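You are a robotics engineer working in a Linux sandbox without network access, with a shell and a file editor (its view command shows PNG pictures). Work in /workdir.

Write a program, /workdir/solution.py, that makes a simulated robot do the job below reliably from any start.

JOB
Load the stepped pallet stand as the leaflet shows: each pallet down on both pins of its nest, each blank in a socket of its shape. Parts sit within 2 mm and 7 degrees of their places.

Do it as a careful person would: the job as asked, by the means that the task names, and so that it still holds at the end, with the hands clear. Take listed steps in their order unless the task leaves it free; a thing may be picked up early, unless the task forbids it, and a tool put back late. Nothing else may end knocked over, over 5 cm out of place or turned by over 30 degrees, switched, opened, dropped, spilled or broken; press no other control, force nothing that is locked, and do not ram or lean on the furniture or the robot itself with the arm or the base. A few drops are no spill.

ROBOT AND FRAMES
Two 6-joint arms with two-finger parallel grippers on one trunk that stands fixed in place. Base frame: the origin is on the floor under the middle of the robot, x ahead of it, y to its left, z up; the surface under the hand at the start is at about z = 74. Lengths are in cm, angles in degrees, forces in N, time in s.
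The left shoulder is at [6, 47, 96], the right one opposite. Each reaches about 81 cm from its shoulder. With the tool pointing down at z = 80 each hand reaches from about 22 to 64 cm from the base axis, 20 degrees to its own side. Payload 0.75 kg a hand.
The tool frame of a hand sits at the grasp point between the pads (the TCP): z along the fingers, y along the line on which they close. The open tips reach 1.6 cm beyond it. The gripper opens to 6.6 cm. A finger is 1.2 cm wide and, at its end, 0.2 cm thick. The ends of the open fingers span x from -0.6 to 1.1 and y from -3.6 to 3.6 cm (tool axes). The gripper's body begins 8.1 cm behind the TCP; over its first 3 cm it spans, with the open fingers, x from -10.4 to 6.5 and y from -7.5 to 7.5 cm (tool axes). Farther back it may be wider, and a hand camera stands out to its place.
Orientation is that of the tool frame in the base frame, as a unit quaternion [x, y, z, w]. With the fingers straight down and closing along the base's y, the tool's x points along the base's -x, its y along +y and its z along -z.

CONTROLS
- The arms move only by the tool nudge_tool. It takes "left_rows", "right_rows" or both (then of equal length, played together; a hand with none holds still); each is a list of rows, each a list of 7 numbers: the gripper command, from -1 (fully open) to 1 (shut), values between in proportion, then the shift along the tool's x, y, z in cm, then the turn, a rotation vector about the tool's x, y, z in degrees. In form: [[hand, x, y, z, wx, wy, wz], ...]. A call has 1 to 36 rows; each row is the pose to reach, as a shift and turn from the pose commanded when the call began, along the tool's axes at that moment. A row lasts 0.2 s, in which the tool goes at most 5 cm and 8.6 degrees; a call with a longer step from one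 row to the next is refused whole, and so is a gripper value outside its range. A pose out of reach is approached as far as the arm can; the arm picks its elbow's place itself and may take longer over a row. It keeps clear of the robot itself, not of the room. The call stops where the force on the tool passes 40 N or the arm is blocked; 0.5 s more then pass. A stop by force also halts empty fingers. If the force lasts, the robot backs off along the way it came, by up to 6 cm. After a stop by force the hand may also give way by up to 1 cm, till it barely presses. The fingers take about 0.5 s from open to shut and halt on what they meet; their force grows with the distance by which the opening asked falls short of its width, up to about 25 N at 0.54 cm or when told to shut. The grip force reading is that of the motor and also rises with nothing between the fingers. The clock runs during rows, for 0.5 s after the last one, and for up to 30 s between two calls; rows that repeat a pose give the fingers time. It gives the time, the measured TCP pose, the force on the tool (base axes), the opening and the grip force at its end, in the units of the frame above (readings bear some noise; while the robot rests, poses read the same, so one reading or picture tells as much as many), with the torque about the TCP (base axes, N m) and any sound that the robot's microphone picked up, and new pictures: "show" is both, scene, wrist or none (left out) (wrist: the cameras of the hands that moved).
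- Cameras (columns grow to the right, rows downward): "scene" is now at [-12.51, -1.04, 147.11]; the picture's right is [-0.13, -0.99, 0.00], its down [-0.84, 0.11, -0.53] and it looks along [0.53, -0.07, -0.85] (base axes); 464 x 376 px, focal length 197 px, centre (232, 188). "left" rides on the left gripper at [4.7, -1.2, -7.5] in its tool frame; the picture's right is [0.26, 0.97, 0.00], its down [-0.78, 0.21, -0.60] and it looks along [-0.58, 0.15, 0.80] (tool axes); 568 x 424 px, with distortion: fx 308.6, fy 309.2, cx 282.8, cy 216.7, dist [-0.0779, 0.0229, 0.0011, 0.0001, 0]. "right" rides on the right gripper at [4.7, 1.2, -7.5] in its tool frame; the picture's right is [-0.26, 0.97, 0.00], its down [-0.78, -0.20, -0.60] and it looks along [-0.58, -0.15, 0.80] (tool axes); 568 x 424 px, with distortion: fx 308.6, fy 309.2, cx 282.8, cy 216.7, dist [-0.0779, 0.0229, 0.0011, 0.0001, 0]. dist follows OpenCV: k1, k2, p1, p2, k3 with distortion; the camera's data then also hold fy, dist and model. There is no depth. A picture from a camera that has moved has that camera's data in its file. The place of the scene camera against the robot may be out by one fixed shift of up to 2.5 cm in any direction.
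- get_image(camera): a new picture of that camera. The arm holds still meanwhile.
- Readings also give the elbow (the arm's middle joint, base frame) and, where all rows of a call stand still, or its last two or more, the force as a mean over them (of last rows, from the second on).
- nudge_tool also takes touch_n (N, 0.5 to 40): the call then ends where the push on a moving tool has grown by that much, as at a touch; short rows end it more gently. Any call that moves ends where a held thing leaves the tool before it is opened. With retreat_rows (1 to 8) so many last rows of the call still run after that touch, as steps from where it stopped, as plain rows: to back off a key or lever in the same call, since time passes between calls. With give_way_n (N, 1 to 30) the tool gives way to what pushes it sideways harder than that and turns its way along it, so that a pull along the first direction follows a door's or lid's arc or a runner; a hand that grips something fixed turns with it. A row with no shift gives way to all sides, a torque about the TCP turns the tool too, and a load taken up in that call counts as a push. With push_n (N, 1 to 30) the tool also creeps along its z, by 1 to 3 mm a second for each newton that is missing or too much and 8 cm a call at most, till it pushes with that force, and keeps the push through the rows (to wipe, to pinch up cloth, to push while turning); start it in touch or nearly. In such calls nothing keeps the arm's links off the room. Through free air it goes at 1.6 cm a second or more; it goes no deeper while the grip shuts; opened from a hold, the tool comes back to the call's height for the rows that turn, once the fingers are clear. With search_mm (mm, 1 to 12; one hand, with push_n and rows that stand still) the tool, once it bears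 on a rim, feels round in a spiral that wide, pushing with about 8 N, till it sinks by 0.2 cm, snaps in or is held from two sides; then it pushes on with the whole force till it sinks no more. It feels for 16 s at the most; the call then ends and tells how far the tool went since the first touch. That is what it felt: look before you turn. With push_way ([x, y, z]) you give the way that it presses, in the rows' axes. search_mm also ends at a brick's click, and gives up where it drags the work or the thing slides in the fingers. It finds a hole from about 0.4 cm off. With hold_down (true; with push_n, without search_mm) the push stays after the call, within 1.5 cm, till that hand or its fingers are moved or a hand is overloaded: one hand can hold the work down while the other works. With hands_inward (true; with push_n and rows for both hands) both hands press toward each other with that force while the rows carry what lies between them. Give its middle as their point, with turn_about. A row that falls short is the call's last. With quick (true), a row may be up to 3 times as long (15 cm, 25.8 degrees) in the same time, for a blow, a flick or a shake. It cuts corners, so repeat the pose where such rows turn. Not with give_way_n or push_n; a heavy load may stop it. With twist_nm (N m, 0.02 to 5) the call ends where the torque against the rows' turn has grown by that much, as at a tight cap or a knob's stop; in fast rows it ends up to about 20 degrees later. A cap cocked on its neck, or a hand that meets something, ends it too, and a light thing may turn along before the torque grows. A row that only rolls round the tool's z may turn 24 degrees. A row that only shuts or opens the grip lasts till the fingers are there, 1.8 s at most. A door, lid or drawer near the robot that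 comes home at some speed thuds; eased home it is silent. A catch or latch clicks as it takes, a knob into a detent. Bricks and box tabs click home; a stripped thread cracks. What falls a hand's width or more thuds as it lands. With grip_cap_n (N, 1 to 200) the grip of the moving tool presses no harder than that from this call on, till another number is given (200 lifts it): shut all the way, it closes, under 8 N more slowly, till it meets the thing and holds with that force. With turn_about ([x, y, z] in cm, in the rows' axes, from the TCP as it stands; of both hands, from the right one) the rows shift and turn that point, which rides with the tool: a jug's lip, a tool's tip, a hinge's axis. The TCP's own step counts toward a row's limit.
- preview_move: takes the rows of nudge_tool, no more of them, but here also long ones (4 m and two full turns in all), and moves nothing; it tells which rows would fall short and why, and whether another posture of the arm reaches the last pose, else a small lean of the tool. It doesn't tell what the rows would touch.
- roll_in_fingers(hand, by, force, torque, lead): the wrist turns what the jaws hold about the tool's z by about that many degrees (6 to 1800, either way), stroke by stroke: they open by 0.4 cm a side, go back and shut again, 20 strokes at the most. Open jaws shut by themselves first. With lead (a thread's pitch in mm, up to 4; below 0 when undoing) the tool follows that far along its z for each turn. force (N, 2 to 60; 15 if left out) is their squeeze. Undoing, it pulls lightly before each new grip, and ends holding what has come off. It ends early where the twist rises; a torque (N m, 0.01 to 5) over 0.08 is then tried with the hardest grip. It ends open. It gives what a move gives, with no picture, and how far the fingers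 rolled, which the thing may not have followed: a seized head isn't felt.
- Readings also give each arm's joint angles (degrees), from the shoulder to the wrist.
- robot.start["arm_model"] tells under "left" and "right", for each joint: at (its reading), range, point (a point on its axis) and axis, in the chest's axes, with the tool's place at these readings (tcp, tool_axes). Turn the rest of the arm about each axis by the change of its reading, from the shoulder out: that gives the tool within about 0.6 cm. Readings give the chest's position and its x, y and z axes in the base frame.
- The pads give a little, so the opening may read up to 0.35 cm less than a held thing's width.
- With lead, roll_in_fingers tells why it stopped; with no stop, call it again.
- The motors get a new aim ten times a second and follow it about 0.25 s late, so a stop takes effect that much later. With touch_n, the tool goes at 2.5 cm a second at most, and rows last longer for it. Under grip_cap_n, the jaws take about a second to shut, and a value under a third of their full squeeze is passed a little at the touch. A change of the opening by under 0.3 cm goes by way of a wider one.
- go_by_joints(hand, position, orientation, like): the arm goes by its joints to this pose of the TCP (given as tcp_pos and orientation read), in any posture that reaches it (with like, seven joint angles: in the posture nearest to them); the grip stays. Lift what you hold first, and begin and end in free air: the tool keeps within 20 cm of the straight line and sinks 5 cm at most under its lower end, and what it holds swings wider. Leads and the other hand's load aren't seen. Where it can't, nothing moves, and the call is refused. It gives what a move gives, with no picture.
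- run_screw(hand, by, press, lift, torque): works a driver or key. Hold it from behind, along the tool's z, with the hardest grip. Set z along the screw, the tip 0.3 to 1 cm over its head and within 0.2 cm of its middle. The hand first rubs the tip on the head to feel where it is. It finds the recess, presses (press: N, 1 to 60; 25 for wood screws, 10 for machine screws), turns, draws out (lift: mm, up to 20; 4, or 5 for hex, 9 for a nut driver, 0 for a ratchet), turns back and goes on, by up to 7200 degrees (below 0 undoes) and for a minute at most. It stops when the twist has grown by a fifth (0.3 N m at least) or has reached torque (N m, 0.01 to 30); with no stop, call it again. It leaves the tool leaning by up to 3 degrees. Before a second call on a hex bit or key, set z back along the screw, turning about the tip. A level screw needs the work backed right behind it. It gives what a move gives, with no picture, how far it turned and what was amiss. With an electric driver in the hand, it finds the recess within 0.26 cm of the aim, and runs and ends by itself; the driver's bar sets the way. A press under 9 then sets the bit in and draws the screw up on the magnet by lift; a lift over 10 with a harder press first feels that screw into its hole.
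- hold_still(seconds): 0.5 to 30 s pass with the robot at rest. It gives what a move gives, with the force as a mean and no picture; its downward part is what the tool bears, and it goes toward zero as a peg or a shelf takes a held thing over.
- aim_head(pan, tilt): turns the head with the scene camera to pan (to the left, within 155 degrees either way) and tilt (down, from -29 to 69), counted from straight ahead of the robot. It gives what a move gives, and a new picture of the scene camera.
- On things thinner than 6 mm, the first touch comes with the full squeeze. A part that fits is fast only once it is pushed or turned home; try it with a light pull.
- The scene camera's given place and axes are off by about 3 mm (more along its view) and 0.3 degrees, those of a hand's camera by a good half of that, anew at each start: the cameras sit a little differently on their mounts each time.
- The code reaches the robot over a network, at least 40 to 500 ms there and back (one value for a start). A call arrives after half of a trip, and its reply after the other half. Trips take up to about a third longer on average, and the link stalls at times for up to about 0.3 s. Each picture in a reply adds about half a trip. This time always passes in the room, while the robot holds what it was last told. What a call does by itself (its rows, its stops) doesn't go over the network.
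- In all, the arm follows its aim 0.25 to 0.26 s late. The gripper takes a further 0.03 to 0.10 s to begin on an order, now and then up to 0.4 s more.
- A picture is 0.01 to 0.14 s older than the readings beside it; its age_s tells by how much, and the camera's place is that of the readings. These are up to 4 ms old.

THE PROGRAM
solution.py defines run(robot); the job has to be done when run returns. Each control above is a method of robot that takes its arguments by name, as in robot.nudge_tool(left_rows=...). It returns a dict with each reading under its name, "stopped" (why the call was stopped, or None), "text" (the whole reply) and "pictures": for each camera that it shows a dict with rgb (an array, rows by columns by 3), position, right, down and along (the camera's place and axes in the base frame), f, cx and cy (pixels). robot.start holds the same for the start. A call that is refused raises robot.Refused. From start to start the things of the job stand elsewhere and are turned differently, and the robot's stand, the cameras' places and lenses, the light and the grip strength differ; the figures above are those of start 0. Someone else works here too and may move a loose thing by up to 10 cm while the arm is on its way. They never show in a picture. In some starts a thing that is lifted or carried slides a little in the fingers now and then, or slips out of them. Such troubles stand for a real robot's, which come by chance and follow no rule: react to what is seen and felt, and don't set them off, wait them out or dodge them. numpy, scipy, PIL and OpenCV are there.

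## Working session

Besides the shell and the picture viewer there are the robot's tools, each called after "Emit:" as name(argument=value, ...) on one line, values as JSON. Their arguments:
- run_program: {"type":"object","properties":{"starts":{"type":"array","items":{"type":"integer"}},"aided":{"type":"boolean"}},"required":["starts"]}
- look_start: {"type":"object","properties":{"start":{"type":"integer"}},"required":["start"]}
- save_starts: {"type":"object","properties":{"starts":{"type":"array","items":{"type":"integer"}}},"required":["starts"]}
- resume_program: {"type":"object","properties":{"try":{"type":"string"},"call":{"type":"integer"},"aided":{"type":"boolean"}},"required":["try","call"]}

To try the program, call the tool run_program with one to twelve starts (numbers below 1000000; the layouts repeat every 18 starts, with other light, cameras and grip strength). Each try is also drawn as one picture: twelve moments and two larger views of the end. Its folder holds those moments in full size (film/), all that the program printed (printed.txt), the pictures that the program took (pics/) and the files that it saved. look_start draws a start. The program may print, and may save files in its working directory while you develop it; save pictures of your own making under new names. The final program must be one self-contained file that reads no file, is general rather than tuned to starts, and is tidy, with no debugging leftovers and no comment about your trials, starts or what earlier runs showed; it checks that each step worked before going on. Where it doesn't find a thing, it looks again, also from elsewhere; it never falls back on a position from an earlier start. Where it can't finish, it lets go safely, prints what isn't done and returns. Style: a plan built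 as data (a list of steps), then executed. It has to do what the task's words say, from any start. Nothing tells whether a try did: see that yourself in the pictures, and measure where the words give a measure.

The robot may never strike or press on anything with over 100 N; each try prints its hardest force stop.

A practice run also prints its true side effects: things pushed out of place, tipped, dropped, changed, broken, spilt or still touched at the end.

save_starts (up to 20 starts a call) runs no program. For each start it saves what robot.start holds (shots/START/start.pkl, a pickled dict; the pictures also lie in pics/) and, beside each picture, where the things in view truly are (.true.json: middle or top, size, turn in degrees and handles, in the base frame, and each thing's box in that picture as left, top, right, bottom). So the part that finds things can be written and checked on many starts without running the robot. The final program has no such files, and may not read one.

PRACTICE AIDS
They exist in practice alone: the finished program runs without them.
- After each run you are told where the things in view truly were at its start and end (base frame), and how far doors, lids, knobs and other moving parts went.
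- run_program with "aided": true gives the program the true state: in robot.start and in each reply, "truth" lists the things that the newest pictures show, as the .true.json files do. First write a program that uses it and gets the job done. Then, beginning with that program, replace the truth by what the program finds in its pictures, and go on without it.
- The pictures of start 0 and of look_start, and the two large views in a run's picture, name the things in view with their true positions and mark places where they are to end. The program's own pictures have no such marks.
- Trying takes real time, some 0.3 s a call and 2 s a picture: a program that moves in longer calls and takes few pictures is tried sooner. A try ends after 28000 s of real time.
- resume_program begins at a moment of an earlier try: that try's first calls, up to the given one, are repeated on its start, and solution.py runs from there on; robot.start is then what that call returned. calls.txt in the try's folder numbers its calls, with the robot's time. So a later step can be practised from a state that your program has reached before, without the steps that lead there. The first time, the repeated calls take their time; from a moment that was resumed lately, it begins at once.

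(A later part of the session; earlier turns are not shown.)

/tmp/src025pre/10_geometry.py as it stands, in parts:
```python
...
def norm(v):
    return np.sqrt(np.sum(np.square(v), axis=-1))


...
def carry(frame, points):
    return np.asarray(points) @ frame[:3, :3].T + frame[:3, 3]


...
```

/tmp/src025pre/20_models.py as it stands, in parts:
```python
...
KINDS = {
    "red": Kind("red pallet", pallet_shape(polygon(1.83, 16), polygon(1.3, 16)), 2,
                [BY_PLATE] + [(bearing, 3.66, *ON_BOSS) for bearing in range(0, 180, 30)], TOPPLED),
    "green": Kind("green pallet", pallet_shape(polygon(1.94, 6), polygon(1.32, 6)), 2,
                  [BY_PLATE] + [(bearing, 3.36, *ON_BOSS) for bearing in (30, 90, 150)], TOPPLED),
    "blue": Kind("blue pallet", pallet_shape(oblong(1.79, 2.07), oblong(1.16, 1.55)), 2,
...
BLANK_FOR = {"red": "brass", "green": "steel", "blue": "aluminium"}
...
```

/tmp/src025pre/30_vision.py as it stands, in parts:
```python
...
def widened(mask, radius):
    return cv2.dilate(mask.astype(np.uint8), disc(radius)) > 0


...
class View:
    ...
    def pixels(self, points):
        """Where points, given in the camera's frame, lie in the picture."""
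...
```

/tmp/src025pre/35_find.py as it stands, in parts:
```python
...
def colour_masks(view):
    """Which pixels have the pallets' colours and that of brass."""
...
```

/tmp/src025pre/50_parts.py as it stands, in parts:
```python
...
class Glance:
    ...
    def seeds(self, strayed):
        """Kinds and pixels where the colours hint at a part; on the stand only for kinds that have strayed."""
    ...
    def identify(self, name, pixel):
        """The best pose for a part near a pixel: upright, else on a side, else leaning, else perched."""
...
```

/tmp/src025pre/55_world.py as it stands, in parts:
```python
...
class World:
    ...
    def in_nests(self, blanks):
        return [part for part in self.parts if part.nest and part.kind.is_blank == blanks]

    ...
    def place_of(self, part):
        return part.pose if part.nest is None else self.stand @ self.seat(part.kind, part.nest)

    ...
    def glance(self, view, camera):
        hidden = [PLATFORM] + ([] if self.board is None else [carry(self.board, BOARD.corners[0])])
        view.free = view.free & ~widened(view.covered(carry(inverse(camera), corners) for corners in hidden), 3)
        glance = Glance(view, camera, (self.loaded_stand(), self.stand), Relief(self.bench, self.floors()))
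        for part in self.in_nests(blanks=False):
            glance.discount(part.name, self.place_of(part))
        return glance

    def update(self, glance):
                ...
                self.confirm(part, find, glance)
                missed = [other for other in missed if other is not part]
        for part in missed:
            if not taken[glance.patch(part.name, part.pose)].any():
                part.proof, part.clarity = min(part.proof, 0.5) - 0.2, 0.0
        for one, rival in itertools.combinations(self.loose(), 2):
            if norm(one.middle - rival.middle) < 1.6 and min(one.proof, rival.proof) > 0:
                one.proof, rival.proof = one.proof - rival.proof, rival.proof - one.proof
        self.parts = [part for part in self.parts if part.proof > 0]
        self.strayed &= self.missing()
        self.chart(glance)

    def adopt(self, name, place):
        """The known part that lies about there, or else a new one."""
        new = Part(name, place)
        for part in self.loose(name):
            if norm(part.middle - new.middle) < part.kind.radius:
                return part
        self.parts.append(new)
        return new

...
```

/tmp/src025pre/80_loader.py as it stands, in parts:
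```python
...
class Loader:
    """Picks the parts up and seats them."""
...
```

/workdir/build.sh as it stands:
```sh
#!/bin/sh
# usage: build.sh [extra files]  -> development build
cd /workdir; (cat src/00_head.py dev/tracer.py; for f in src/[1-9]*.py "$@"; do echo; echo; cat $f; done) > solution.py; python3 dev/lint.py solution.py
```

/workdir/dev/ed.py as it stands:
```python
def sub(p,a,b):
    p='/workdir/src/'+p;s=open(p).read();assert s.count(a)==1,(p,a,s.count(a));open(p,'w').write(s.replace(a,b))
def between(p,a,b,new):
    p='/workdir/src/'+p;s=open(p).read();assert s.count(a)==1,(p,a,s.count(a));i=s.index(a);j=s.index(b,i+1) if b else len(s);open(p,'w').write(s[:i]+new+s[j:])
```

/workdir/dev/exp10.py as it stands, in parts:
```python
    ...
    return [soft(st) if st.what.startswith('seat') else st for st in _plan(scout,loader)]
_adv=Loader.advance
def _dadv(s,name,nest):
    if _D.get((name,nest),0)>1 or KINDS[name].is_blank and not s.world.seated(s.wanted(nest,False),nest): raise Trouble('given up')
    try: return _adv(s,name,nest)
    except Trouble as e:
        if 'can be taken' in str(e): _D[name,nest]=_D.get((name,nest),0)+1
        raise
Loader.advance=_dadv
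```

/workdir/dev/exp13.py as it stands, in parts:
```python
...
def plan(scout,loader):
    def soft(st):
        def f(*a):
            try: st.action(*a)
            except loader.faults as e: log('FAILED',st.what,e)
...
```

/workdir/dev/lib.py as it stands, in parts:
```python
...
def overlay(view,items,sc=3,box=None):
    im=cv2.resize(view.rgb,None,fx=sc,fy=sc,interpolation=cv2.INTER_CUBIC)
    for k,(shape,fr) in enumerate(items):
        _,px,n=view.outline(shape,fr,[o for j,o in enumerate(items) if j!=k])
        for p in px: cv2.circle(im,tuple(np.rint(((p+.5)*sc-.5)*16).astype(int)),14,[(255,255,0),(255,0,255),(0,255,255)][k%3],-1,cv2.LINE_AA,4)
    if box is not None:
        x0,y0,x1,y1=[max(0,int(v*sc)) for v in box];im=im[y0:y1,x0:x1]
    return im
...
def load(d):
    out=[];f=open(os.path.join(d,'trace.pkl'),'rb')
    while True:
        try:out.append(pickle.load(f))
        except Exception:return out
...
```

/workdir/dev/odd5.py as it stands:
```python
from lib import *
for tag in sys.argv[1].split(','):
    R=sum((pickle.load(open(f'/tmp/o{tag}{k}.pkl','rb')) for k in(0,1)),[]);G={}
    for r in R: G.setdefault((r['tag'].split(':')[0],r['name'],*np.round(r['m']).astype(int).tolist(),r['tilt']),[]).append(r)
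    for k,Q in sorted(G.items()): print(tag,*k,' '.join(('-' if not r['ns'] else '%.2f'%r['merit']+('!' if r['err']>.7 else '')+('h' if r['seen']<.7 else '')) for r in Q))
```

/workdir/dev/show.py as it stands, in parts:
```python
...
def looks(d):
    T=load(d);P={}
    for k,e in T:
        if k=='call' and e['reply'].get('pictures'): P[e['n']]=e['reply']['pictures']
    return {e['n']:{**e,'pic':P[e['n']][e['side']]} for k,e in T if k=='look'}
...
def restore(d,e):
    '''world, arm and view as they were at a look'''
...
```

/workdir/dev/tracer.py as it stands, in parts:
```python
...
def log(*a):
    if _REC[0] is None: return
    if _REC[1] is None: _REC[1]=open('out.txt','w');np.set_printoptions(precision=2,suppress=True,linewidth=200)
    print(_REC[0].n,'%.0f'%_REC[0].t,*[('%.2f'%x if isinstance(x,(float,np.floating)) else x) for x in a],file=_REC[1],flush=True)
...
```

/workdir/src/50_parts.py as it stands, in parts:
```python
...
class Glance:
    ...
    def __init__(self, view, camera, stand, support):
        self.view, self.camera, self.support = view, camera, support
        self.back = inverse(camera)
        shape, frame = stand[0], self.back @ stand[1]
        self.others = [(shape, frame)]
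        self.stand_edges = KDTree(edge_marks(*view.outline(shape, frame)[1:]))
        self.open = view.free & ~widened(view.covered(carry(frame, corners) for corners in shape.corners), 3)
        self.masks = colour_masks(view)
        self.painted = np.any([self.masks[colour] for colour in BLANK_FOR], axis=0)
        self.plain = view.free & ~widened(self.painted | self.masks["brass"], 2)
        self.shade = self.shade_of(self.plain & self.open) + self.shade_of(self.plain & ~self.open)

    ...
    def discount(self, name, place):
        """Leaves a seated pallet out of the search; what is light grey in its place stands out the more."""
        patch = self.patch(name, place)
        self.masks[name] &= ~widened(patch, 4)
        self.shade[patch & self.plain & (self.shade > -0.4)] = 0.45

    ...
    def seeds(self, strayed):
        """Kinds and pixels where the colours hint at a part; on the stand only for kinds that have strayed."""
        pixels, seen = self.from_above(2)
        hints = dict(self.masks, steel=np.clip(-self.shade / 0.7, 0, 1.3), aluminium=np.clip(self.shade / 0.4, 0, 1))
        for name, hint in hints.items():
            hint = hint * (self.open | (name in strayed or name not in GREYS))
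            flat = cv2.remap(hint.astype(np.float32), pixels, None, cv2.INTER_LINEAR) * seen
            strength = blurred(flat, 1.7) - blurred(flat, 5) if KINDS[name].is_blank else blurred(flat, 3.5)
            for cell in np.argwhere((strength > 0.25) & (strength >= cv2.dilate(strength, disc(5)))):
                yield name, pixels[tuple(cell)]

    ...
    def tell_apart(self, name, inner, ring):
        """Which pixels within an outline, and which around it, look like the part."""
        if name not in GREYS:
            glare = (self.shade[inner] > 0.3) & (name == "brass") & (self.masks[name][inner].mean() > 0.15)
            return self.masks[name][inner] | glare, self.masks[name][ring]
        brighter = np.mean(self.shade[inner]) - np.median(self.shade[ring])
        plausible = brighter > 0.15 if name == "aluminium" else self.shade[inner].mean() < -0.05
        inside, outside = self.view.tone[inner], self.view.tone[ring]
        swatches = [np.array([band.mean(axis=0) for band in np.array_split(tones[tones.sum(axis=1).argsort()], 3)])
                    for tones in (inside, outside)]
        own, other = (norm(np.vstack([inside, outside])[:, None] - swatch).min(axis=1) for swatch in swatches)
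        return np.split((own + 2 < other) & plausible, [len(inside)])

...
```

```bash
cd /workdir/dev; export OMP_NUM_THREADS=1 OPENBLAS_NUM_THREADS=1; grep -n "\.masks" ../src/*.py; python3 - <<'E'
from ed import *
sub('50_parts','''        self.masks = colour_masks(view)
''','''        self.masks = colour_masks(view)
        self.unexplained = dict(self.masks)
''')
sub('50_parts','''        self.masks[name] &= ~widened(patch, 4)
''','''        self.unexplained[name] = self.unexplained[name] & ~widened(patch, 4)
''')
sub('50_parts','hints = dict(self.masks, steel=np.clip(-self.shade / 0.7, 0, 1.3), aluminium=np.clip(self.shade / 0.4, 0, 1))','''hints = dict(self.unexplained, steel=np.clip(-self.shade / 0.7, 0, 1.3),
                     aluminium=np.clip(self.shade / 0.4, 0, 1))''')
sub('50_parts','return self.masks[name][inner] | glare, self.masks[name][ring]','return self.masks[name][inner] | glare, self.unexplained[name][ring]')
E
cd ..; ./build.sh; export ODD=dev/odd24.pkl; time (python3 dev/odd1.py 0 e & python3 dev/odd1.py 1 e; wait); python3 dev/odd5.py d,e | sort -k2,2 -k3,3 -k4,7 -s | cut -c1-200
```

```text
../src/40_arm.py:86:        self.masks = {}
../src/40_arm.py:93:        if opening not in self.masks:
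../src/40_arm.py:96:            self.masks[opening] = blurred(hidden, 2) < 0.15
../src/40_arm.py:97:        return self.masks[opening]
../src/50_parts.py:63:        self.masks = colour_masks(view)
../src/50_parts.py:64:        self.painted = np.any([self.masks[colour] for colour in BLANK_FOR], axis=0)
../src/50_parts.py:65:        self.plain = view.free & ~widened(self.painted | self.masks["brass"], 2)
../src/50_parts.py:79:        self.masks[name] &= ~widened(patch, 4)
../src/50_parts.py:93:        hints = dict(self.masks, steel=np.clip(-self.shade / 0.7, 0, 1.3), aluminium=np.clip(self.shade / 0.4, 0, 1))
../src/50_parts.py:146:            glare = (self.shade[inner] > 0.3) & (name == "brass") & (self.masks[name][inner].mean() > 0.15)
../src/50_parts.py:147:            return self.masks[name][inner] | glare, self.masks[name][ring]
attr? suppress 2315
attr? query 1297
attr? format_exc 2330
attr? format_exc 2041
unused: ['yaw_of', 'truth', 'terms']
d 024.73 blue 0 9 10 0 1.59 1.45 1.43
e 024.73 blue 0 9 10 0 1.59 1.45 1.43
d 024.73 blue 6 -11 13 0 0.20 0.86 1.05 0.31! 0.27 0.86 0.38!h
e 024.73 blue 6 -11 13 0 0.20 0.86 1.05 0.31! 0.27 0.86 0.38!h
d 024.73 red 8 27 2 22 1.24 1.10 1.04 1.04 1.01
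e 024.73 red 8 27 2 22 1.24 1.10 1.04 1.04 1.01
d 024.74 red 0 4 7 18 1.29 1.40 1.30
e 024.74 red 0 4 7 18 1.29 1.40 1.30
d 024.76 blue 0 -1 9 12 1.32 1.51 1.11 1.31 1.36
e 024.76 blue 0 -1 9 12 1.32 1.51 1.11 1.31 1.36
d 024.76 blue 0 0 9 14 0.55 0.73 1.16 0.97 1.11 1.20 0.80
e 024.76 blue 0 0 9 14 0.55 0.73 1.16 0.97 1.11 1.20 0.80
d 024.76 blue 2 5 8 130 0.16!
e 024.76 blue 2 5 8 130 0.16!
d 024.76 blue 2 6 8 104 1.22 1.14! 1.32 0.99! 0.95! 0.33!
e 024.76 blue 2 6 8 104 1.22 1.14! 1.32 0.99! 0.95! 0.33!
d 024.76 green 0 -6 8 39 1.33 1.32 1.31
e 024.76 green 0 -6 8 39 1.33 1.32 1.31
d 024.76 green 0 -6 8 40 1.36 1.38 1.32
e 024.76 green 0 -6 8 40 1.36 1.38 1.32
d 024.76 green 9 5 12 0 1.38 1.35 1.39
e 024.76 green 9 5 12 0 1.38 1.35 1.39
d 024.76 red -9 -19 2 11 1.20 1.35! 1.43 1.22 1.43 1.46 1.39 1.38 1.44
e 024.76 red -9 -19 2 11 1.20 1.35! 1.43 1.22 1.43 1.46 1.39 1.38 1.44
d 024.76 red 17 -5 2 111 1.26! 1.48 0.80!
e 024.76 red 17 -5 2 111 1.26! 1.48 0.80!
d 024.78 blue 10 -9 13 0 0.79 0.27!h 0.86 1.21 0.47! 0.99 0.25!h 0.96 0.96 0.00!h
e 024.78 blue 10 -9 13 0 0.79 0.27!h 0.86 1.21 0.47! 0.99 0.25!h 0.96 0.96 0.00!h
d 024.78 red -1 4 7 144 0.47! 1.45 1.51 1.41 1.52 0.44! - 1.49
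e 024.78 red -1 4 7 144 0.47! 1.45 1.51 1.41 1.52 0.44! - 1.49
d 024.78 red -1 5 6 180 1.45 1.67 1.70 0.96 1.69 1.70 1.66 1.66 1.16 1.68
e 024.78 red -1 5 6 180 1.45 1.67 1.70 0.96 1.69 1.70 1.66 1.66 1.16 1.68
d 024.78 steel 6 -17 1 90 1.71 1.78 1.59 1.69 0.76! 1.71 1.69 1.75
e 024.78 steel 6 -17 1 90 1.71 1.78 1.59 1.69 0.76! 1.71 1.69 1.75
d 024.80 blue 8 -5 13 0 1.34 1.30 1.32h 1.27 1.20
e 024.80 blue 8 -5 13 0 1.34 1.30 1.32h 1.27 1.20
d 024.80 red -1 -4 7 145 1.45 1.59
e 024.80 red -1 -4 7 145 1.45 1.59
d 024.80 red -4 -6 8 26 1.42 1.48
e 024.80 red -4 -6 8 26 1.42 1.48
d 024.83 brass -1 -17 2 0 1.56 1.56 1.65 1.57 0.53! 1.65 1.37 0.35! 1.86
e 024.83 brass -1 -17 2 0 1.56 1.56 1.65 1.57 0.53! 1.65 1.37 0.35! 1.86
d 024.87 green 1 5 8 40 1.27 1.39
e 024.87 green 1 5 8 40 1.27 1.39
d 024.87 red 8 11 13 0 0.88 0.71 0.30! 0.66 0.99 0.77 0.86
e 024.87 red 8 11 13 0 0.88 0.71 0.30! 0.66 0.99 0.77 0.86
d 024.87 red 9 -6 10 90 1.23 1.32
e 024.87 red 9 -6 10 90 1.23 1.32Traceback (most recent call last):
  File "<stdin>", line 2, in <module>
  File "/workdir/dev/ed.py", line 2, in sub
    p='/workdir/src/'+p;s=open(p).read();assert s.count(a)==1,(p,a,s.count(a));open(p,'w').write(s.replace(a,b))
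                          ~~~~^^^
FileNotFoundError: [Errno 2] No such file or directory: '/workdir/src/50_parts'

real	5m4.217s
user	9m17.231s
sys	0m2.349s
```

```bash
cd /workdir/dev; export OMP_NUM_THREADS=1 OPENBLAS_NUM_THREADS=1; python3 - <<'E' || exit 1
from ed import *
sub('50_parts.py','''        self.masks = colour_masks(view)
''','''        self.masks = colour_masks(view)
        self.unexplained = dict(self.masks)
''')
sub('50_parts.py','''        self.masks[name] &= ~widened(patch, 4)
''','''        self.unexplained[name] = self.unexplained[name] & ~widened(patch, 4)
''')
sub('50_parts.py','hints = dict(self.masks, steel=np.clip(-self.shade / 0.7, 0, 1.3), aluminium=np.clip(self.shade / 0.4, 0, 1))','''hints = dict(self.unexplained, steel=np.clip(-self.shade / 0.7, 0, 1.3),
                     aluminium=np.clip(self.shade / 0.4, 0, 1))''')
sub('50_parts.py','return self.masks[name][inner] | glare, self.masks[name][ring]','return self.masks[name][inner] | glare, self.unexplained[name][ring]')
E
cd ..; ./build.sh; export ODD=dev/odd24.pkl; time (python3 dev/odd1.py 0 e & python3 dev/odd1.py 1 e; wait); python3 dev/odd5.py e | cut -c1-200
```

```text
attr? suppress 2317
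attr? query 1299
attr? format_exc 2332
attr? format_exc 2043
unused: ['truth', 'yaw_of', 'terms']
e 024.73 blue 0 9 10 0 1.59 1.45 1.43
e 024.73 blue 6 -11 13 0 0.89 1.44 1.64 0.67! 1.24 1.35 0.77!h
e 024.73 red 8 27 2 22 1.24 1.10 1.04 1.04 1.01
e 024.74 red 0 4 7 18 1.29 1.40 1.30
e 024.76 blue 0 -1 9 12 1.32 1.51 1.11 1.31 1.36
e 024.76 blue 0 0 9 14 0.55 0.73 1.16 0.97 1.11 1.20 0.80
e 024.76 blue 2 5 8 130 0.16!
e 024.76 blue 2 6 8 104 1.22 1.14! 1.32 0.99! 0.95! 0.33!
e 024.76 green 0 -6 8 39 1.33 1.32 1.31
e 024.76 green 0 -6 8 40 1.36 1.38 1.32
e 024.76 green 9 5 12 0 1.45 1.38 1.45
e 024.76 red -9 -19 2 11 1.40 1.35! 1.43 1.22 1.43 1.46 1.39 1.38 1.44
e 024.76 red 17 -5 2 111 1.26! 1.48 0.80!
e 024.78 blue 10 -9 13 0 1.42 0.96!h 1.42 1.70 1.43 1.43 0.58!h 1.59 1.63 1.51
e 024.78 red -1 4 7 144 0.47! 1.45 1.51 1.41 1.52 0.44! - 1.49
e 024.78 red -1 5 6 180 1.45 1.67 1.70 0.96 1.69 1.70 1.66 1.68 1.16 1.68
e 024.78 steel 6 -17 1 90 1.71 1.78 1.59 1.69 0.76! 1.71 1.69 1.75
e 024.80 blue 8 -5 13 0 1.44 1.41 1.41h 1.32 1.31
e 024.80 red -4 -6 8 26 1.43 1.50
e 024.80 red -1 -4 7 145 1.45 1.59
e 024.83 brass -1 -17 2 0 1.56 1.56 1.65 1.57 0.53! 1.65 1.37 0.35! 1.86
e 024.87 green 1 5 8 40 1.27 1.39
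e 024.87 red 8 11 13 0 1.57 1.39 0.81! 1.41 1.42 1.29 1.55
e 024.87 red 9 -6 10 90 1.23 1.32
real	5m15.824s
user	9m25.281s
sys	0m2.328s
```

```bash
cd /workdir; export OMP_NUM_THREADS=1 OPENBLAS_NUM_THREADS=1; cat > dev/odd6.py <<'E'
from show import *
import time
# seeds of pallet colour next to seated pallets in ordinary looks: do they give false finds?
R=[];nl=ns=0
for d in (sorted(glob.glob('runs/021_start*'))+sorted(glob.glob('runs/019_start*')))[int(sys.argv[1])::2]:
    L=looks(d)
    for n,e in list(L.items())[::2]:
        if e['board'] is None or not any(q[2] for q in e['parts']) or e['load']: continue
        W,a,v=restore(d,e);g=W.glance(v,e['camera']);nl+=1
        seated=[(p.name,W.place_of(p)) for p in W.in_nests(False)]
        for nm,px in g.seeds(()):
            if nm not in BLANK_FOR: continue
            dist=min([norm(v.pixels(carry(g.back@p,KINDS[nm].middle))-px)*carry(g.back,p[:3,3])[2]/309 for k,p in seated if k==nm and carry(g.back,p[:3,3])[2]>3]+[99])
            if dist>8: continue
            f=g.identify(nm,px);ns+=1
            if f.pose is None: continue
            err=min(norm(carry(f.pose,KINDS[nm].middle)-carry(p,KINDS[nm].middle)) for k,p in seated if k==nm)
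            im=cv2.warpAffine(overlay(v,[(KINDS[nm].shape,g.back@f.pose)],2),np.c_[np.eye(2)*.4,75-px*.8],(150,150))
            R.append((d[5:],n,nm,dist,f.merit,f.seen,err,im))
pickle.dump((R,nl,ns),open(f'/tmp/n{sys.argv[1]}.pkl','wb'))
E
time (python3 dev/odd6.py 0 & python3 dev/odd6.py 1; wait); cd dev; python3 - <<'E'
from lib import *
A=[pickle.load(open(f'/tmp/n{k}.pkl','rb')) for k in(0,1)];R=A[0][0]+A[1][0]
print('looks',A[0][1]+A[1][1],'seeds',A[0][2]+A[1][2])
for r in sorted(R,key=lambda r:-r[4])[:30]: print(*r[:3],np.array(r[3:7]))
E
```

```text
looks 806 seeds 2
019_start37 177 red [ 4.47  1.14  0.53 15.23]
019_start36 227 red [3.03 0.51 0.62 4.25]
real	0m54.628s
user	1m28.761s
sys	0m4.155s
```

```bash
cd /workdir/dev; python3 - <<'E' || exit 1
from ed import *
sub('55_world.py','''        self.parts = [part for part in self.parts if part.proof > 0]
''','''        self.parts = [part for part in self.parts if part.proof > 0 and not self.is_double(part)]
''')
sub('55_world.py','''    def adopt(self, name, place):
''','''    def is_double(self, part):
        """Whether a loose part is only a seated one, seen again."""
        return part.nest is None and any(other.name == part.name and norm(other.middle - part.middle) < 1.6
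                                         for other in self.parts if other.nest)

    def adopt(self, name, place):
''')
E
cd ..; cat dev/tracer.py | head -40; python3 - <<'E'
s=open('/workdir/dev/exp13.py').read()
s=s.replace("""            try: st.action(*a)""","""            if scout.robot.n>520: return log('SKIPPED',st.what)
            try: st.action(*a)""")
s+='''
_adv=Loader.advance
def _cadv(s,name,nest):
    if s.scout.robot.n>520: log('CAPPED',name,nest);return True
    return _adv(s,name,nest)
Loader.advance=_cadv
'''
open('/workdir/dev/exp14.py','w').write(s)
E
./build.sh dev/exp14.py; for d in runs/024_*; do echo $d $(wc -l < $d/calls.txt); done
```

```text
import pickle as _pk, time as _tm, os as _os
_TR=[None]
def trace(kind,**k):
    if _TR[0]: _pk.dump((kind,k),_TR[0]);_TR[0].flush()
class _Rec:
    def __init__(s,r):
        s.r=r;s.start=r.start;s.Refused=r.Refused;s.n=0;s.t=0;s.truth={}
        if 'arm_model' not in s.start: s.start['arm_model']=_pk.load(open('/workdir/shots/0/start.pkl','rb'))['arm_model']
        _REC[0]=s;_TR[0]=open('trace.pkl','wb');s.note('start',{},r.start)
    def note(s,name,k,o):
        o=dict(o);s.t=o.get('time',s.t)
        if o.get('pictures'): o['pictures']={c:{**p,'rgb':cv2.imencode('.webp',p['rgb'],[cv2.IMWRITE_WEBP_QUALITY,101])[1] if 0 else cv2.imencode('.jpg',p['rgb'],[cv2.IMWRITE_JPEG_QUALITY,97,cv2.IMWRITE_JPEG_SAMPLING_FACTOR,cv2.IMWRITE_JPEG_SAMPLING_FACTOR_444])[1]} for c,p in o['pictures'].items()}
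        trace('call',n=s.n,name=name,args=k,reply=o,wall=_tm.time(),cpu=_tm.process_time())
    def __getattr__(s,name):
        def f(**k):
            o=getattr(s.r,name)(**k);s.n+=1;s.note(name,k,o);return o
        return f
_REC=[None,None]
def log(*a):
    if _REC[0] is None: return
    if _REC[1] is None: _REC[1]=open('out.txt','w');np.set_printoptions(precision=2,suppress=True,linewidth=200)
    print(_REC[0].n,'%.0f'%_REC[0].t,*[('%.2f'%x if isinstance(x,(float,np.floating)) else x) for x in a],file=_REC[1],flush=True)
def yaw_of(frame): return np.degrees(np.arctan2(frame[1, 0], frame[0, 0]))
attr? suppress 2322
attr? random 2349
attr? query 1299
attr? format_exc 2337
attr? integers 2352
attr? format_exc 2048
unused: ['yaw_of', 'truth', 'terms']
runs/024_start72 268
runs/024_start73 674
runs/024_start74 394
runs/024_start76 1443
runs/024_start78 1013
runs/024_start80 355
runs/024_start83 922
runs/024_start87 935
```

Emit:
run_program(starts=[73,76,78,87,91,95], aided=true)

```text
start 73: the program ran to its end; ended at 1038 s after 477 calls; force stops 0; side effects: none; picture: runs/025_start73/film.png
truly, at the start (base frame, cm): blue pallet middle [35.1, -8.4, 75.2], turned -113.0 degrees; small aluminium block middle [56.6, -38.8, 75.7], turned -161.0 degrees; red pallet middle [36.0, -19.9, 75.2], turned 154.0 degrees; round brass blank middle [35.1, -58.5, 75.7], turned -14.0 degrees; green pallet middle [27.0, 4.8, 75.2], turned -4.0 degrees; hexagon steel blank middle [43.3, -76.5, 76.1], turned 167.0 degrees; green pallet middle [37.9, 4.7, 75.2], turned -137.0 degrees; hexagon steel blank middle [38.1, -75.0, 76.1], turned -156.0 degrees; blue pallet middle [47.5, 4.7, 75.2], turned 13.0 degrees; small aluminium block middle [34.5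, -87.4, 75.7], turned -5.0 degrees; red pallet middle [44.9, -9.0, 75.2], turned 167.0 degrees; round brass blank middle [57.2, -56.9, 75.7], turned 114.0 degrees; red pallet middle [47.9, -18.0, 75.2], turned 75.0 degrees; round brass blank middle [55.6, -67.6, 75.7], turned 59.0 degrees; green pallet middle [23.6, -16.1, 75.2], turned -5.0 degrees; hexagon steel blank middle [38.0, -65.8, 76.1], turned 166.0 degrees
truly, at the end (base frame, cm): blue pallet middle [37.5, -40.0, 81.8], turned 90.0 degrees; small aluminium block middle [56.6, -38.8, 75.7], turned -161.0 degrees; red pallet middle [45.7, -30.0, 84.8], turned 90.0 degrees; round brass blank middle [35.1, -58.5, 75.7], turned -14.0 degrees; green pallet middle [37.5, -30.0, 81.8], turned 90.0 degrees; hexagon steel blank middle [43.3, -76.5, 76.1], turned 167.0 degrees; green pallet middle [45.7, -40.0, 84.8], turned -90.0 degrees; hexagon steel blank middle [38.1, -75.0, 76.1], turned -156.0 degrees; blue pallet middle [29.3, -30.0, 78.8], turned 90.0 degrees; small aluminium block middle [34.5, -87.4, 75.7], turned -5.0 degrees; red pallet middle [37.5, -50.0, 81.8], turned 90.0 degrees; round brass blank middle [57.2, -56.9, 75.7], turned 114.0 degrees; red pallet middle [29.3, -40.0, 78.8], turned 90.0 degrees; round brass blank middle [55.6, -67.6, 75.7], turned 59.0 degrees; green pallet middle [29.3, -50.0, 78.8], turned 90.0 degrees; hexagon steel blank middle [38.0, -65.8, 76.1], turned 166.0 degrees
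The stand is loaded.

start 76: the program ran to its end; ended at 884 s after 397 calls; force stops 0; side effects: none; picture: runs/025_start76/film.png
truly, at the start (base frame, cm): blue pallet middle [29.0, 21.7, 75.2], turned -28.0 degrees; small aluminium block middle [42.4, -76.8, 75.7], turned -146.0 degrees; red pallet middle [22.2, -11.7, 75.2], turned -77.0 degrees; round brass blank middle [42.4, -68.9, 76.1], turned 138.0 degrees; green pallet middle [24.6, 0.9, 75.2], turned -174.0 degrees; hexagon steel blank middle [32.9, -49.2, 75.7], turned -138.0 degrees; green pallet middle [39.7, 12.0, 75.2], turned 59.0 degrees; hexagon steel blank middle [33.6, -82.7, 75.7], turned -47.0 degrees; blue pallet middle [37.6, -3.0, 75.2], turned 123.0 degrees; small aluminium block middle [38.5, -61.2, 76.1], turned 158.0 degrees; red pallet middle [35.8, -11.2, 75.2], turned 83.0 degrees; round brass blank middle [55.2, -40.1, 75.7], turned 106.0 degrees; red pallet middle [54.6, -10.9, 75.2], turned 137.0 degrees; round brass blank middle [36.1, -55.5, 76.1], turned -12.0 degrees; green pallet middle [50.4, 14.7, 75.2], turned 165.0 degrees; hexagon steel blank middle [57.2, -49.8, 75.7], turned -158.0 degrees
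truly, at the end (base frame, cm): blue pallet middle [37.5, -30.0, 81.8], turned 90.0 degrees; small aluminium block middle [42.4, -76.8, 75.7], turned -146.0 degrees; red pallet middle [45.7, -20.0, 84.8], turned -90.0 degrees; round brass blank middle [42.4, -68.9, 76.1], turned 138.0 degrees; green pallet middle [45.7, -30.0, 84.8], turned -90.0 degrees; hexagon steel blank middle [32.9, -49.2, 75.7], turned -138.0 degrees; green pallet middle [37.5, -20.0, 81.8], turned -90.0 degrees; hexagon steel blank middle [33.6, -82.7, 75.7], turned -47.0 degrees; blue pallet middle [45.7, -40.0, 84.8], turned 90.0 degrees; small aluminium block middle [38.5, -61.2, 76.1], turned 158.0 degrees; red pallet middle [29.3, -30.0, 78.8], turned 90.0 degrees; round brass blank middle [55.2, -40.1, 75.7], turned 106.0 degrees; red pallet middle [37.5, -40.0, 81.8], turned -90.0 degrees; round brass blank middle [36.1, -55.5, 76.1], turned -12.0 degrees; green pallet middle [38.7, -35.1, 80.7], turned -95.0 degrees; hexagon steel blank middle [57.2, -49.8, 75.7], turned -158.0 degrees
The stand is loaded.

start 78: the program ran to its end; ended at 1265 s after 571 calls; force stops 0; side effects: none; picture: runs/025_start78/film.png
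truly, at the start (base frame, cm): blue pallet middle [23.0, 1.9, 75.2], turned 69.0 degrees; small aluminium block middle [53.9, -52.1, 75.7], turned 147.0 degrees; red pallet middle [21.8, -9.6, 75.2], turned -106.0 degrees; round brass blank middle [59.0, -52.5, 75.7], turned -114.0 degrees; green pallet middle [24.8, 18.6, 75.2], turned 167.0 degrees; hexagon steel blank middle [53.1, -74.9, 75.7], turned -25.0 degrees; green pallet middle [50.0, 15.5, 75.2], turned -62.0 degrees; blue pallet middle [52.4, 4.4, 75.2], turned 162.0 degrees; small aluminium block middle [42.6, -61.6, 76.1], turned -113.0 degrees; red pallet middle [35.3, -5.1, 75.2], turned 38.0 degrees; round brass blank middle [28.7, -61.7, 76.1], turned -112.0 degrees; red pallet middle [57.6, -21.9, 75.2], turned 58.0 degrees; green pallet middle [55.4, -8.4, 75.2], turned -164.0 degrees; hexagon steel blank middle [51.2, -69.6, 75.7], turned 104.0 degrees; blue pallet middle [39.8, 10.8, 75.2], turned 35.0 degrees; small aluminium block middle [33.9, -56.6, 76.1], turned -30.0 degrees
truly, at the end (base frame, cm): blue pallet middle [45.7, -40.0, 84.8], turned -90.0 degrees; small aluminium block middle [53.9, -52.1, 75.7], turned 147.0 degrees; round brass blank middle [59.0, -52.5, 75.7], turned -114.0 degrees; green pallet middle [29.3, -40.0, 78.8], turned -90.0 degrees; hexagon steel blank middle [53.1, -74.9, 75.7], turned -25.0 degrees; green pallet middle [37.5, -20.0, 81.8], turned 90.0 degrees; hexagon steel blank middle [43.1, -46.6, 75.1], turned 82.0 degrees; blue pallet middle [37.5, -30.0, 81.8], turned -90.0 degrees; small aluminium block middle [42.6, -61.6, 76.1], turned -113.0 degrees; red pallet middle [45.7, -20.0, 84.8], turned -90.0 degrees; round brass blank middle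 [28.7, -61.7, 76.1], turned -112.0 degrees; red pallet middle [37.5, -40.0, 81.8], turned 91.0 degrees; round brass blank middle [29.2, -80.2, 75.7], turned 35.0 degrees; green pallet middle [45.7, -30.0, 84.8], turned 90.0 degrees; hexagon steel blank middle [51.2, -69.6, 75.7], turned 104.0 degrees; blue pallet middle [39.8, 10.8, 75.2], turned 35.0 degrees
The stand is loaded.

start 87: the program ran to its end; ended at 1125 s after 483 calls; force stops 0; side effects: none; picture: runs/025_start87/film.png
truly, at the start (base frame, cm): blue pallet middle [25.6, 18.2, 75.2], turned -98.0 degrees; small aluminium block middle [64.6, -22.5, 75.7], turned 64.0 degrees; red pallet middle [26.0, 6.8, 75.2], turned -80.0 degrees; round brass blank middle [42.4, -55.5, 76.1], turned 87.0 degrees; green pallet middle [40.5, 5.6, 75.2], turned -14.0 degrees; hexagon steel blank middle [44.9, -47.4, 76.1], turned -33.0 degrees; green pallet middle [33.0, 26.9, 75.2], turned -108.0 degrees; hexagon steel blank middle [24.8, -39.0, 76.1], turned 161.0 degrees; blue pallet middle [47.8, 15.9, 75.2], turned -80.0 degrees; red pallet middle [35.4, 35.6, 75.2], turned -73.0 degrees; round brass blank middle [43.4, -62.2, 75.7], turned -97.0 degrees; red pallet middle [51.0, 7.5, 75.2], turned 91.0 degrees; round brass blank middle [60.6, -47.3, 75.7], turned -124.0 degrees; green pallet middle [61.8, 7.2, 75.2], turned 129.0 degrees; hexagon steel blank middle [52.9, -54.1, 75.7], turned -23.0 degrees; blue pallet middle [58.8, 20.2, 75.2], turned -71.0 degrees
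truly, at the end (base frame, cm): blue pallet middle [42.5, -15.0, 81.8], turned 90.0 degrees; small aluminium block middle [64.6, -22.5, 75.7], turned 64.0 degrees; red pallet middle [50.7, -5.0, 84.8], turned 90.0 degrees; round brass blank middle [42.4, -55.5, 76.1], turned 87.0 degrees; green pallet middle [50.7, -15.0, 84.8], turned -90.0 degrees; hexagon steel blank middle [44.9, -47.4, 76.1], turned -33.0 degrees; green pallet middle [42.5, -5.0, 81.8], turned 90.0 degrees; hexagon steel blank middle [24.8, -39.0, 76.1], turned 161.0 degrees; blue pallet middle [50.7, -25.0, 84.8], turned -90.0 degrees; red pallet middle [42.5, -25.0, 81.8], turned -89.0 degrees; round brass blank middle [43.4, -62.2, 75.7], turned -97.0 degrees; red pallet middle [34.3, -15.0, 78.8], turned 90.0 degrees; round brass blank middle [60.6, -47.3, 75.7], turned -124.0 degrees; green pallet middle [34.3, -25.0, 78.8], turned 90.0 degrees; hexagon steel blank middle [52.9, -54.1, 75.7], turned -23.0 degrees; blue pallet middle [34.3, -5.0, 78.8], turned -90.0 degrees
The stand is loaded.

start 91: the program ran to its end; ended at 696 s after 357 calls; force stops 0; side effects: none; picture: runs/025_start91/film.png
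truly, at the start (base frame, cm): blue pallet middle [35.1, -8.4, 75.2], turned -113.0 degrees; small aluminium block middle [56.6, -38.8, 75.7], turned -161.0 degrees; red pallet middle [36.0, -19.9, 75.2], turned 154.0 degrees; round brass blank middle [35.1, -58.5, 75.7], turned -14.0 degrees; green pallet middle [27.0, 4.8, 75.2], turned -4.0 degrees; hexagon steel blank middle [43.3, -76.5, 76.1], turned 167.0 degrees; green pallet middle [37.9, 4.7, 75.2], turned -137.0 degrees; hexagon steel blank middle [38.1, -75.0, 76.1], turned -156.0 degrees; blue pallet middle [47.5, 4.7, 75.2], turned 13.0 degrees; small aluminium block middle [34.5, -87.4, 75.7], turned -5.0 degrees; red pallet middle [44.9, -9.0, 75.2], turned 167.0 degrees; round brass blank middle [57.2, -56.9, 75.7], turned 114.0 degrees; red pallet middle [47.9, -18.0, 75.2], turned 75.0 degrees; green pallet middle [23.6, -16.1, 75.2], turned -5.0 degrees; hexagon steel blank middle [38.0, -65.8, 76.1], turned 166.0 degrees; blue pallet middle [57.4, -30.2, 75.2], turned -118.0 degrees
truly, at the end (base frame, cm): blue pallet middle [45.7, -50.0, 84.8], turned 90.0 degrees; small aluminium block middle [56.6, -38.8, 75.7], turned -161.0 degrees; red pallet middle [37.5, -50.0, 81.8], turned -90.0 degrees; round brass blank middle [35.1, -58.5, 75.7], turned -14.0 degrees; green pallet middle [37.5, -30.0, 81.8], turned -90.0 degrees; hexagon steel blank middle [43.3, -76.5, 76.1], turned 167.0 degrees; green pallet middle [45.7, -40.0, 84.8], turned -90.0 degrees; hexagon steel blank middle [38.1, -75.0, 76.1], turned -156.0 degrees; blue pallet middle [29.3, -30.0, 78.8], turned -90.0 degrees; small aluminium block middle [34.5, -87.4, 75.7], turned -5.0 degrees; red pallet middle [45.7,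 -30.0, 84.8], turned 90.0 degrees; round brass blank middle [57.2, -56.9, 75.7], turned 114.0 degrees; red pallet middle [29.3, -40.0, 78.8], turned -90.0 degrees; round brass blank middle [55.6, -67.6, 75.7], turned 59.0 degrees; green pallet middle [29.3, -50.0, 78.8], turned 90.0 degrees; hexagon steel blank middle [38.0, -65.8, 76.1], turned 166.0 degrees
The stand is loaded.

start 95: the program ran to its end; ended at 1059 s after 447 calls; force stops 0; side effects: none; picture: runs/025_start95/film.png
truly, at the start (base frame, cm): blue pallet middle [26.2, 0.2, 75.2], turned -5.0 degrees; small aluminium block middle [45.0, -65.2, 76.1], turned -25.0 degrees; red pallet middle [29.3, -10.0, 75.2], turned -85.0 degrees; round brass blank middle [58.9, -60.1, 75.7], turned -48.0 degrees; green pallet middle [47.6, 16.2, 75.2], turned 142.0 degrees; hexagon steel blank middle [63.5, -50.3, 75.7], turned 151.0 degrees; green pallet middle [35.6, 0.9, 75.2], turned -51.0 degrees; hexagon steel blank middle [47.6, -56.2, 76.1], turned -104.0 degrees; blue pallet middle [40.0, -10.0, 75.2], turned -109.0 degrees; small aluminium block middle [49.3, -86.8, 75.7], turned -88.0 degrees; red pallet middle [61.3, -23.0, 75.2], turned -150.0 degrees; round brass blank middle [60.0, -66.1, 75.7], turned 63.0 degrees; red pallet middle [60.5, -12.5, 75.2], turned 92.0 degrees; round brass blank middle [67.5, -68.2, 75.7], turned 120.0 degrees; green pallet middle [51.7, -0.9, 75.2], turned 6.0 degrees; hexagon steel blank middle [47.9, -71.1, 76.1], turned 176.0 degrees
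truly, at the end (base frame, cm): blue pallet middle [34.3, -25.0, 78.8], turned -90.0 degrees; small aluminium block middle [45.1, -65.2, 76.1], turned -25.0 degrees; red pallet middle [42.5, -45.0, 81.8], turned -90.0 degrees; round brass blank middle [58.9, -60.1, 75.7], turned -48.0 degrees; green pallet middle [42.5, -25.0, 81.8], turned 91.0 degrees; hexagon steel blank middle [63.5, -50.3, 75.7], turned 151.0 degrees; green pallet middle [50.7, -35.0, 84.8], turned 90.0 degrees; hexagon steel blank middle [47.6, -56.2, 76.1], turned -104.0 degrees; blue pallet middle [42.5, -35.0, 81.8], turned 90.0 degrees; small aluminium block middle [49.3, -86.8, 75.7], turned -88.0 degrees; red pallet middle [50.7, -25.0, 84.8], turned 90.0 degrees; round brass blank middle [60.0, -66.1, 75.7], turned 63.0 degrees; red pallet middle [34.3, -35.0, 78.8], turned 89.0 degrees; round brass blank middle [67.5, -68.2, 75.7], turned 120.0 degrees; green pallet middle [34.3, -45.0, 78.8], turned 91.0 degrees; hexagon steel blank middle [47.9, -71.1, 76.1], turned 176.0 degrees
The stand is loaded.
```

```bash
cd /workdir; for s in 73 76 78 87 91 95; do echo == $s; grep -h "INJECTED\|TROUBLE\|FAILED\|CAPPED\|SKIPPED\|DOUBTED\|slop [1-9]" runs/025_start$s/out.txt | grep -v "slipped\|left the\|fell" | cut -c1-150 | head -32; done
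```

```text
== 73
147 287 INJECTED blue (1, 1) [ 42.56 -34.91  83.5 ]
150 291 TROUBLE the right arm stopped (its fingers are empty) 
185 373 INJECTED green (1, 0) [ 40.26 -38.14  83.48]
188 377 TROUBLE the right arm stopped (its fingers are empty) 
236 483 INJECTED green (0, 2) [ 34.72 -49.53  80.5 ]
239 487 TROUBLE the right arm stopped (its fingers are empty) 
277 565 INJECTED red (0, 1) [ 34.68 -50.78  80.5 ]
280 569 TROUBLE the right arm stopped (its fingers are empty) 
310 637 TROUBLE it is not clear how the part lies in the fingers 
358 728 TROUBLE the part is not where it was 
371 769 INJECTED blue (0, 0) [ 43.91 -37.1   83.5 ]
374 773 TROUBLE the right arm stopped (its fingers are empty) 
476 1035 DOUBTED []
== 76
70 176 TROUBLE the right arm stopped (its fingers are empty) 
126 285 INJECTED red (1, 2) [ 41.35 -34.56  83.57]
129 290 TROUBLE the right arm stopped (its fingers are empty) 
183 401 INJECTED blue (1, 1) [ 44.24 -27.69  83.6 ]
186 406 TROUBLE the right arm stopped (its fingers are empty) 
240 524 INJECTED green (1, 0) [ 45.62 -25.39  83.59]
243 529 TROUBLE the right arm stopped (its fingers are empty) 
294 634 INJECTED green (0, 2) [ 41.77 -34.05  83.59]
297 639 TROUBLE the right arm stopped (its fingers are empty) 
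303 661 TROUBLE no green pallet can be taken 
305 675 TROUBLE no green pallet can be taken 
307 689 TROUBLE no green pallet can be taken 
309 702 TROUBLE no green pallet can be taken 
309 702 FAILED seat the pallet of nest A-3 no green pallet can be taken
318 732 INJECTED red (0, 1) [ 47.18 -22.47  83.59]
321 737 TROUBLE the right arm stopped (its fingers are empty) 
396 880 DOUBTED []
== 78
141 265 INJECTED blue (1, 1) [ 44.81 -31.15  83.74]
144 269 TROUBLE the right arm stopped (its fingers are empty) 
195 371 INJECTED green (1, 0) [ 35.37 -39.53  80.75]
198 375 TROUBLE the right arm stopped (its fingers are empty) 
266 516 INJECTED green (0, 2) [ 45.13 -18.79  83.76]
269 520 TROUBLE the right arm stopped (its fingers are empty) 
281 545 PICK green (0, 2) right [56.58 -3.82 75.2 ] cost 40.66 slop 8 width 4.60 opening 6.64 lean 53.00
340 667 INJECTED red (0, 1) [ 27.48 -39.47  77.75]
343 672 TROUBLE the right arm stopped (its fingers are empty) 
565 1247 TROUBLE no red pallet can be taken 
565 1247 CAPPED red (0, 1)
565 1247 SKIPPED seat the pallet of nest A-1
570 1262 DOUBTED []
== 87
95 215 TROUBLE the part does not sit right 
174 376 INJECTED red (1, 2) [ 50.5  -22.8   83.57]
177 381 TROUBLE the right arm stopped (its fingers are empty) 
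251 618 TROUBLE the part is not where it was 
324 780 INJECTED green (1, 0) [ 40.43 -10.51  80.55]
327 785 TROUBLE the left arm stopped (its fingers are empty) 
333 803 PICK green (1, 0) right [40.84 -9.92 81.02] cost 36.61 slop 8 width 1.20 opening 3.24 lean 49.34
422 998 INJECTED red (0, 1) [50.65 -4.54 83.57]
425 1004 TROUBLE the left arm stopped (its fingers are empty) 
482 1121 DOUBTED []
== 91
148 283 INJECTED blue (1, 1) [ 34.08 -46.2   80.5 ]
151 287 TROUBLE the right arm stopped (its fingers are empty) 
238 442 INJECTED red (0, 1) [ 41.53 -33.25  83.48]
241 447 TROUBLE the right arm stopped (its fingers are empty) 
305 583 TROUBLE the left arm stopped (its fingers are empty) 
321 621 INJECTED blue (0, 0) [ 42.15 -34.7   83.45]
324 625 TROUBLE the right arm stopped (its fingers are empty) 
356 692 DOUBTED []
== 95
129 274 INJECTED red (1, 2) [ 48.37 -25.03  83.54]
132 279 TROUBLE the right arm stopped (its fingers are empty) 
195 406 INJECTED green (1, 0) [ 38.67 -42.77  80.59]
198 411 TROUBLE the right arm stopped (its fingers are empty) 
204 434 PICK green (1, 0) right [ 35.87 -38.03  77.81] cost 32.47 slop 24 width 4.60 opening 6.12 lean 8.13
223 489 TROUBLE the part is not under the hand 
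301 661 INJECTED green (0, 2) [ 47.4  -45.6   83.58]
304 666 TROUBLE the right arm stopped (its fingers are empty) 
342 744 INJECTED red (0, 1) [ 48.97 -28.65  83.54]
345 749 TROUBLE the right arm stopped (its fingers are empty) 
381 842 INJECTED blue (0, 0) [ 48.69 -31.63  83.57]
384 847 TROUBLE the right arm stopped (its fingers are empty) 
401 921 TROUBLE the fingers met something 
415 986 PICK blue (0, 0) right [ 45.71 -30.65  83.68] cost 30.25 slop 8 width 3.58 opening 5.62 lean 47.03
446 1055 DOUBTED []
```

```bash
cd /workdir; export OMP_NUM_THREADS=1; python3 dev/show.py 025_start76 299,301,303,305 2 1; grep -n "" runs/025_start76/out.txt | awk -F: '{split($2,a," "); if (a[1]>=294 && a[1]<=309) print}' | cut -c1-170; cat dev/st2.py; cat dev/st0.py
```

```text
300:294 634 INJECTED green (0, 2) [ 41.77 -34.05  83.59]
301:297 639 TROUBLE the right arm stopped (its fingers are empty) 
302:298 641 LOST green [ 41.88 -33.79  92.5 ]
303:301 646   look right 0.70 3320 [-0.03  0.15 -0.01 -0.23 -0.09  0.01]
304:301 646 LOST green [ 38.65 -35.72  80.68]
305:303 661   look right 0.70 3300 [-0.01  0.15  0.   -0.26 -0.12 -0.  ]
306:303 661 TROUBLE no green pallet can be taken 
307:303 661 LOST green [ 38.64 -35.73  80.66]
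308:305 675   look right 0.71 3246 [-0.03  0.18 -0.01 -0.27 -0.12  0.01]
309:305 675 TROUBLE no green pallet can be taken 
310:305 675 LOST green [ 38.64 -35.73  80.67]
311:307 689   look right 0.70 3301 [-0.03  0.18 -0.01 -0.27 -0.11  0.01]
312:307 689 TROUBLE no green pallet can be taken 
313:307 689 LOST green [ 38.64 -35.72  80.69]
314:309 702   look right 0.70 3256 [ 0.    0.16 -0.01 -0.23 -0.07 -0.02]
315:309 702 TROUBLE no green pallet can be taken 
316:309 702 FAILED seat the pallet of nest A-3 no green pallet can be taken
317:309 702 STEP seat the pallet of nest A-2
318:309 702 PICK red (0, 1) right [ 35.95 -11.75  75.9 ] cost 19.55 slop 0 width 3.66 opening 5.46 lean 9.70
from show import *
import time
D=pickle.load(open('dev/strays.pkl','rb'));R={}
only=pickle.load(open('/tmp/hard.pkl','rb')) if len(sys.argv)>3 else range(len(D))
for j in list(only)[int(sys.argv[1])::2]:
    c=D[j];W,a,v=restore(c['d'],c['e']);part=W.parts[c['i']]
    W.parts=[p for p in W.parts if p is part or p.nest or not W.on_stand(p)]
    pl=Planner(W,W.arms,part,W.relief([part]));pl.onward=lambda:np.array([g.cost for _,g in pl.ways]);t=time.time()
    for slop in(0,8,16,24):
        mv=pl.first_move(slop)
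        if mv.cost<np.inf: break
    tool=mv.goal@mv.grasp.tool
    R[j]=(mv.cost,slop,mv.grasp.width,abs(tool[2,1]),180-tilt_of(tool),time.time()-t)
pickle.dump(R,open(f'/tmp/g{sys.argv[2]}{sys.argv[1]}.pkl','wb'))
from show import *
# for each odd resting place of a pallet in some runs: the best picture, and for how many calls it lay there
ims=[];lab=[];OUT=[]
for d in sorted(glob.glob('runs/%s_start*'%sys.argv[1])):
    T=load(d);P={};TR={}
    for k,e in T:
        if k=='call' and e['reply'].get('pictures'): P[e['n']]=e['reply']['pictures'];TR[e['n']]=e['reply'].get('truth')
    cases=[]
    for k,e in T:
        if k!='look' or e['load'] or not TR.get(e['n']) or e['board'] is None: continue
        S=np.array([round((e['stand'][0,3]-2.5)/5)*5+2.5,round(e['stand'][1,3]/5)*5,74.])
        for t in TR[e['n']]:
            n=NAME.get(t['name'][:5])
            if n not in BLANK_FOR: continue
            m=np.array(t['centre'])-S;tilt=t.get('tilt',0)
            if norm(np.array([nest_pose(*q)[:3,3]+1.2*Z for q in NESTS])-m).min()<.5 or (abs(m[2]-1.2)<.1 and tilt<5): continue
            c=next((c for c in cases if c['name']==n and norm(c['m']-m)<1),None)
            if c is None: c=dict(name=n,m=m,tilt=tilt,ns=[],best=(0,));cases.append(c)
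            c['ns'].append(e['n']);w=carry(e['stand'],m);q=carry(inverse(e['camera']),w);E={**e,'pic':P[e['n']][e['side']]}
            sc=unit(e['camera'][:3,3]-w)[2]/norm(q)
            if q[2]>3 and sc>c['best'][0]:
                W,a,v=restore(d,E);px=v.pixels(q)
                if v.shows(px+polygon(2.5*309/q[2],8),3).all(): c['best']=(sc,E,v,px,q[2])
    for c in cases:
        if c['ns'][-1]-c['ns'][0]<int(sys.argv[2]): continue
        print(d[14:],c['name'],c['m'],c['tilt'],c['ns'][0],c['ns'][-1])
        if c['best'][0]:
            _,e,v,px,z=c['best'];r=9*309/z;ims.append(cv2.warpAffine(v.rgb,np.c_[np.eye(2)*150/r,150-px*150/r],(300,300),flags=cv2.INTER_CUBIC));lab.append(f"{d[14:]}:{e['n']}")
mont(ims,'/tmp/m.png',5,1,lab)
```

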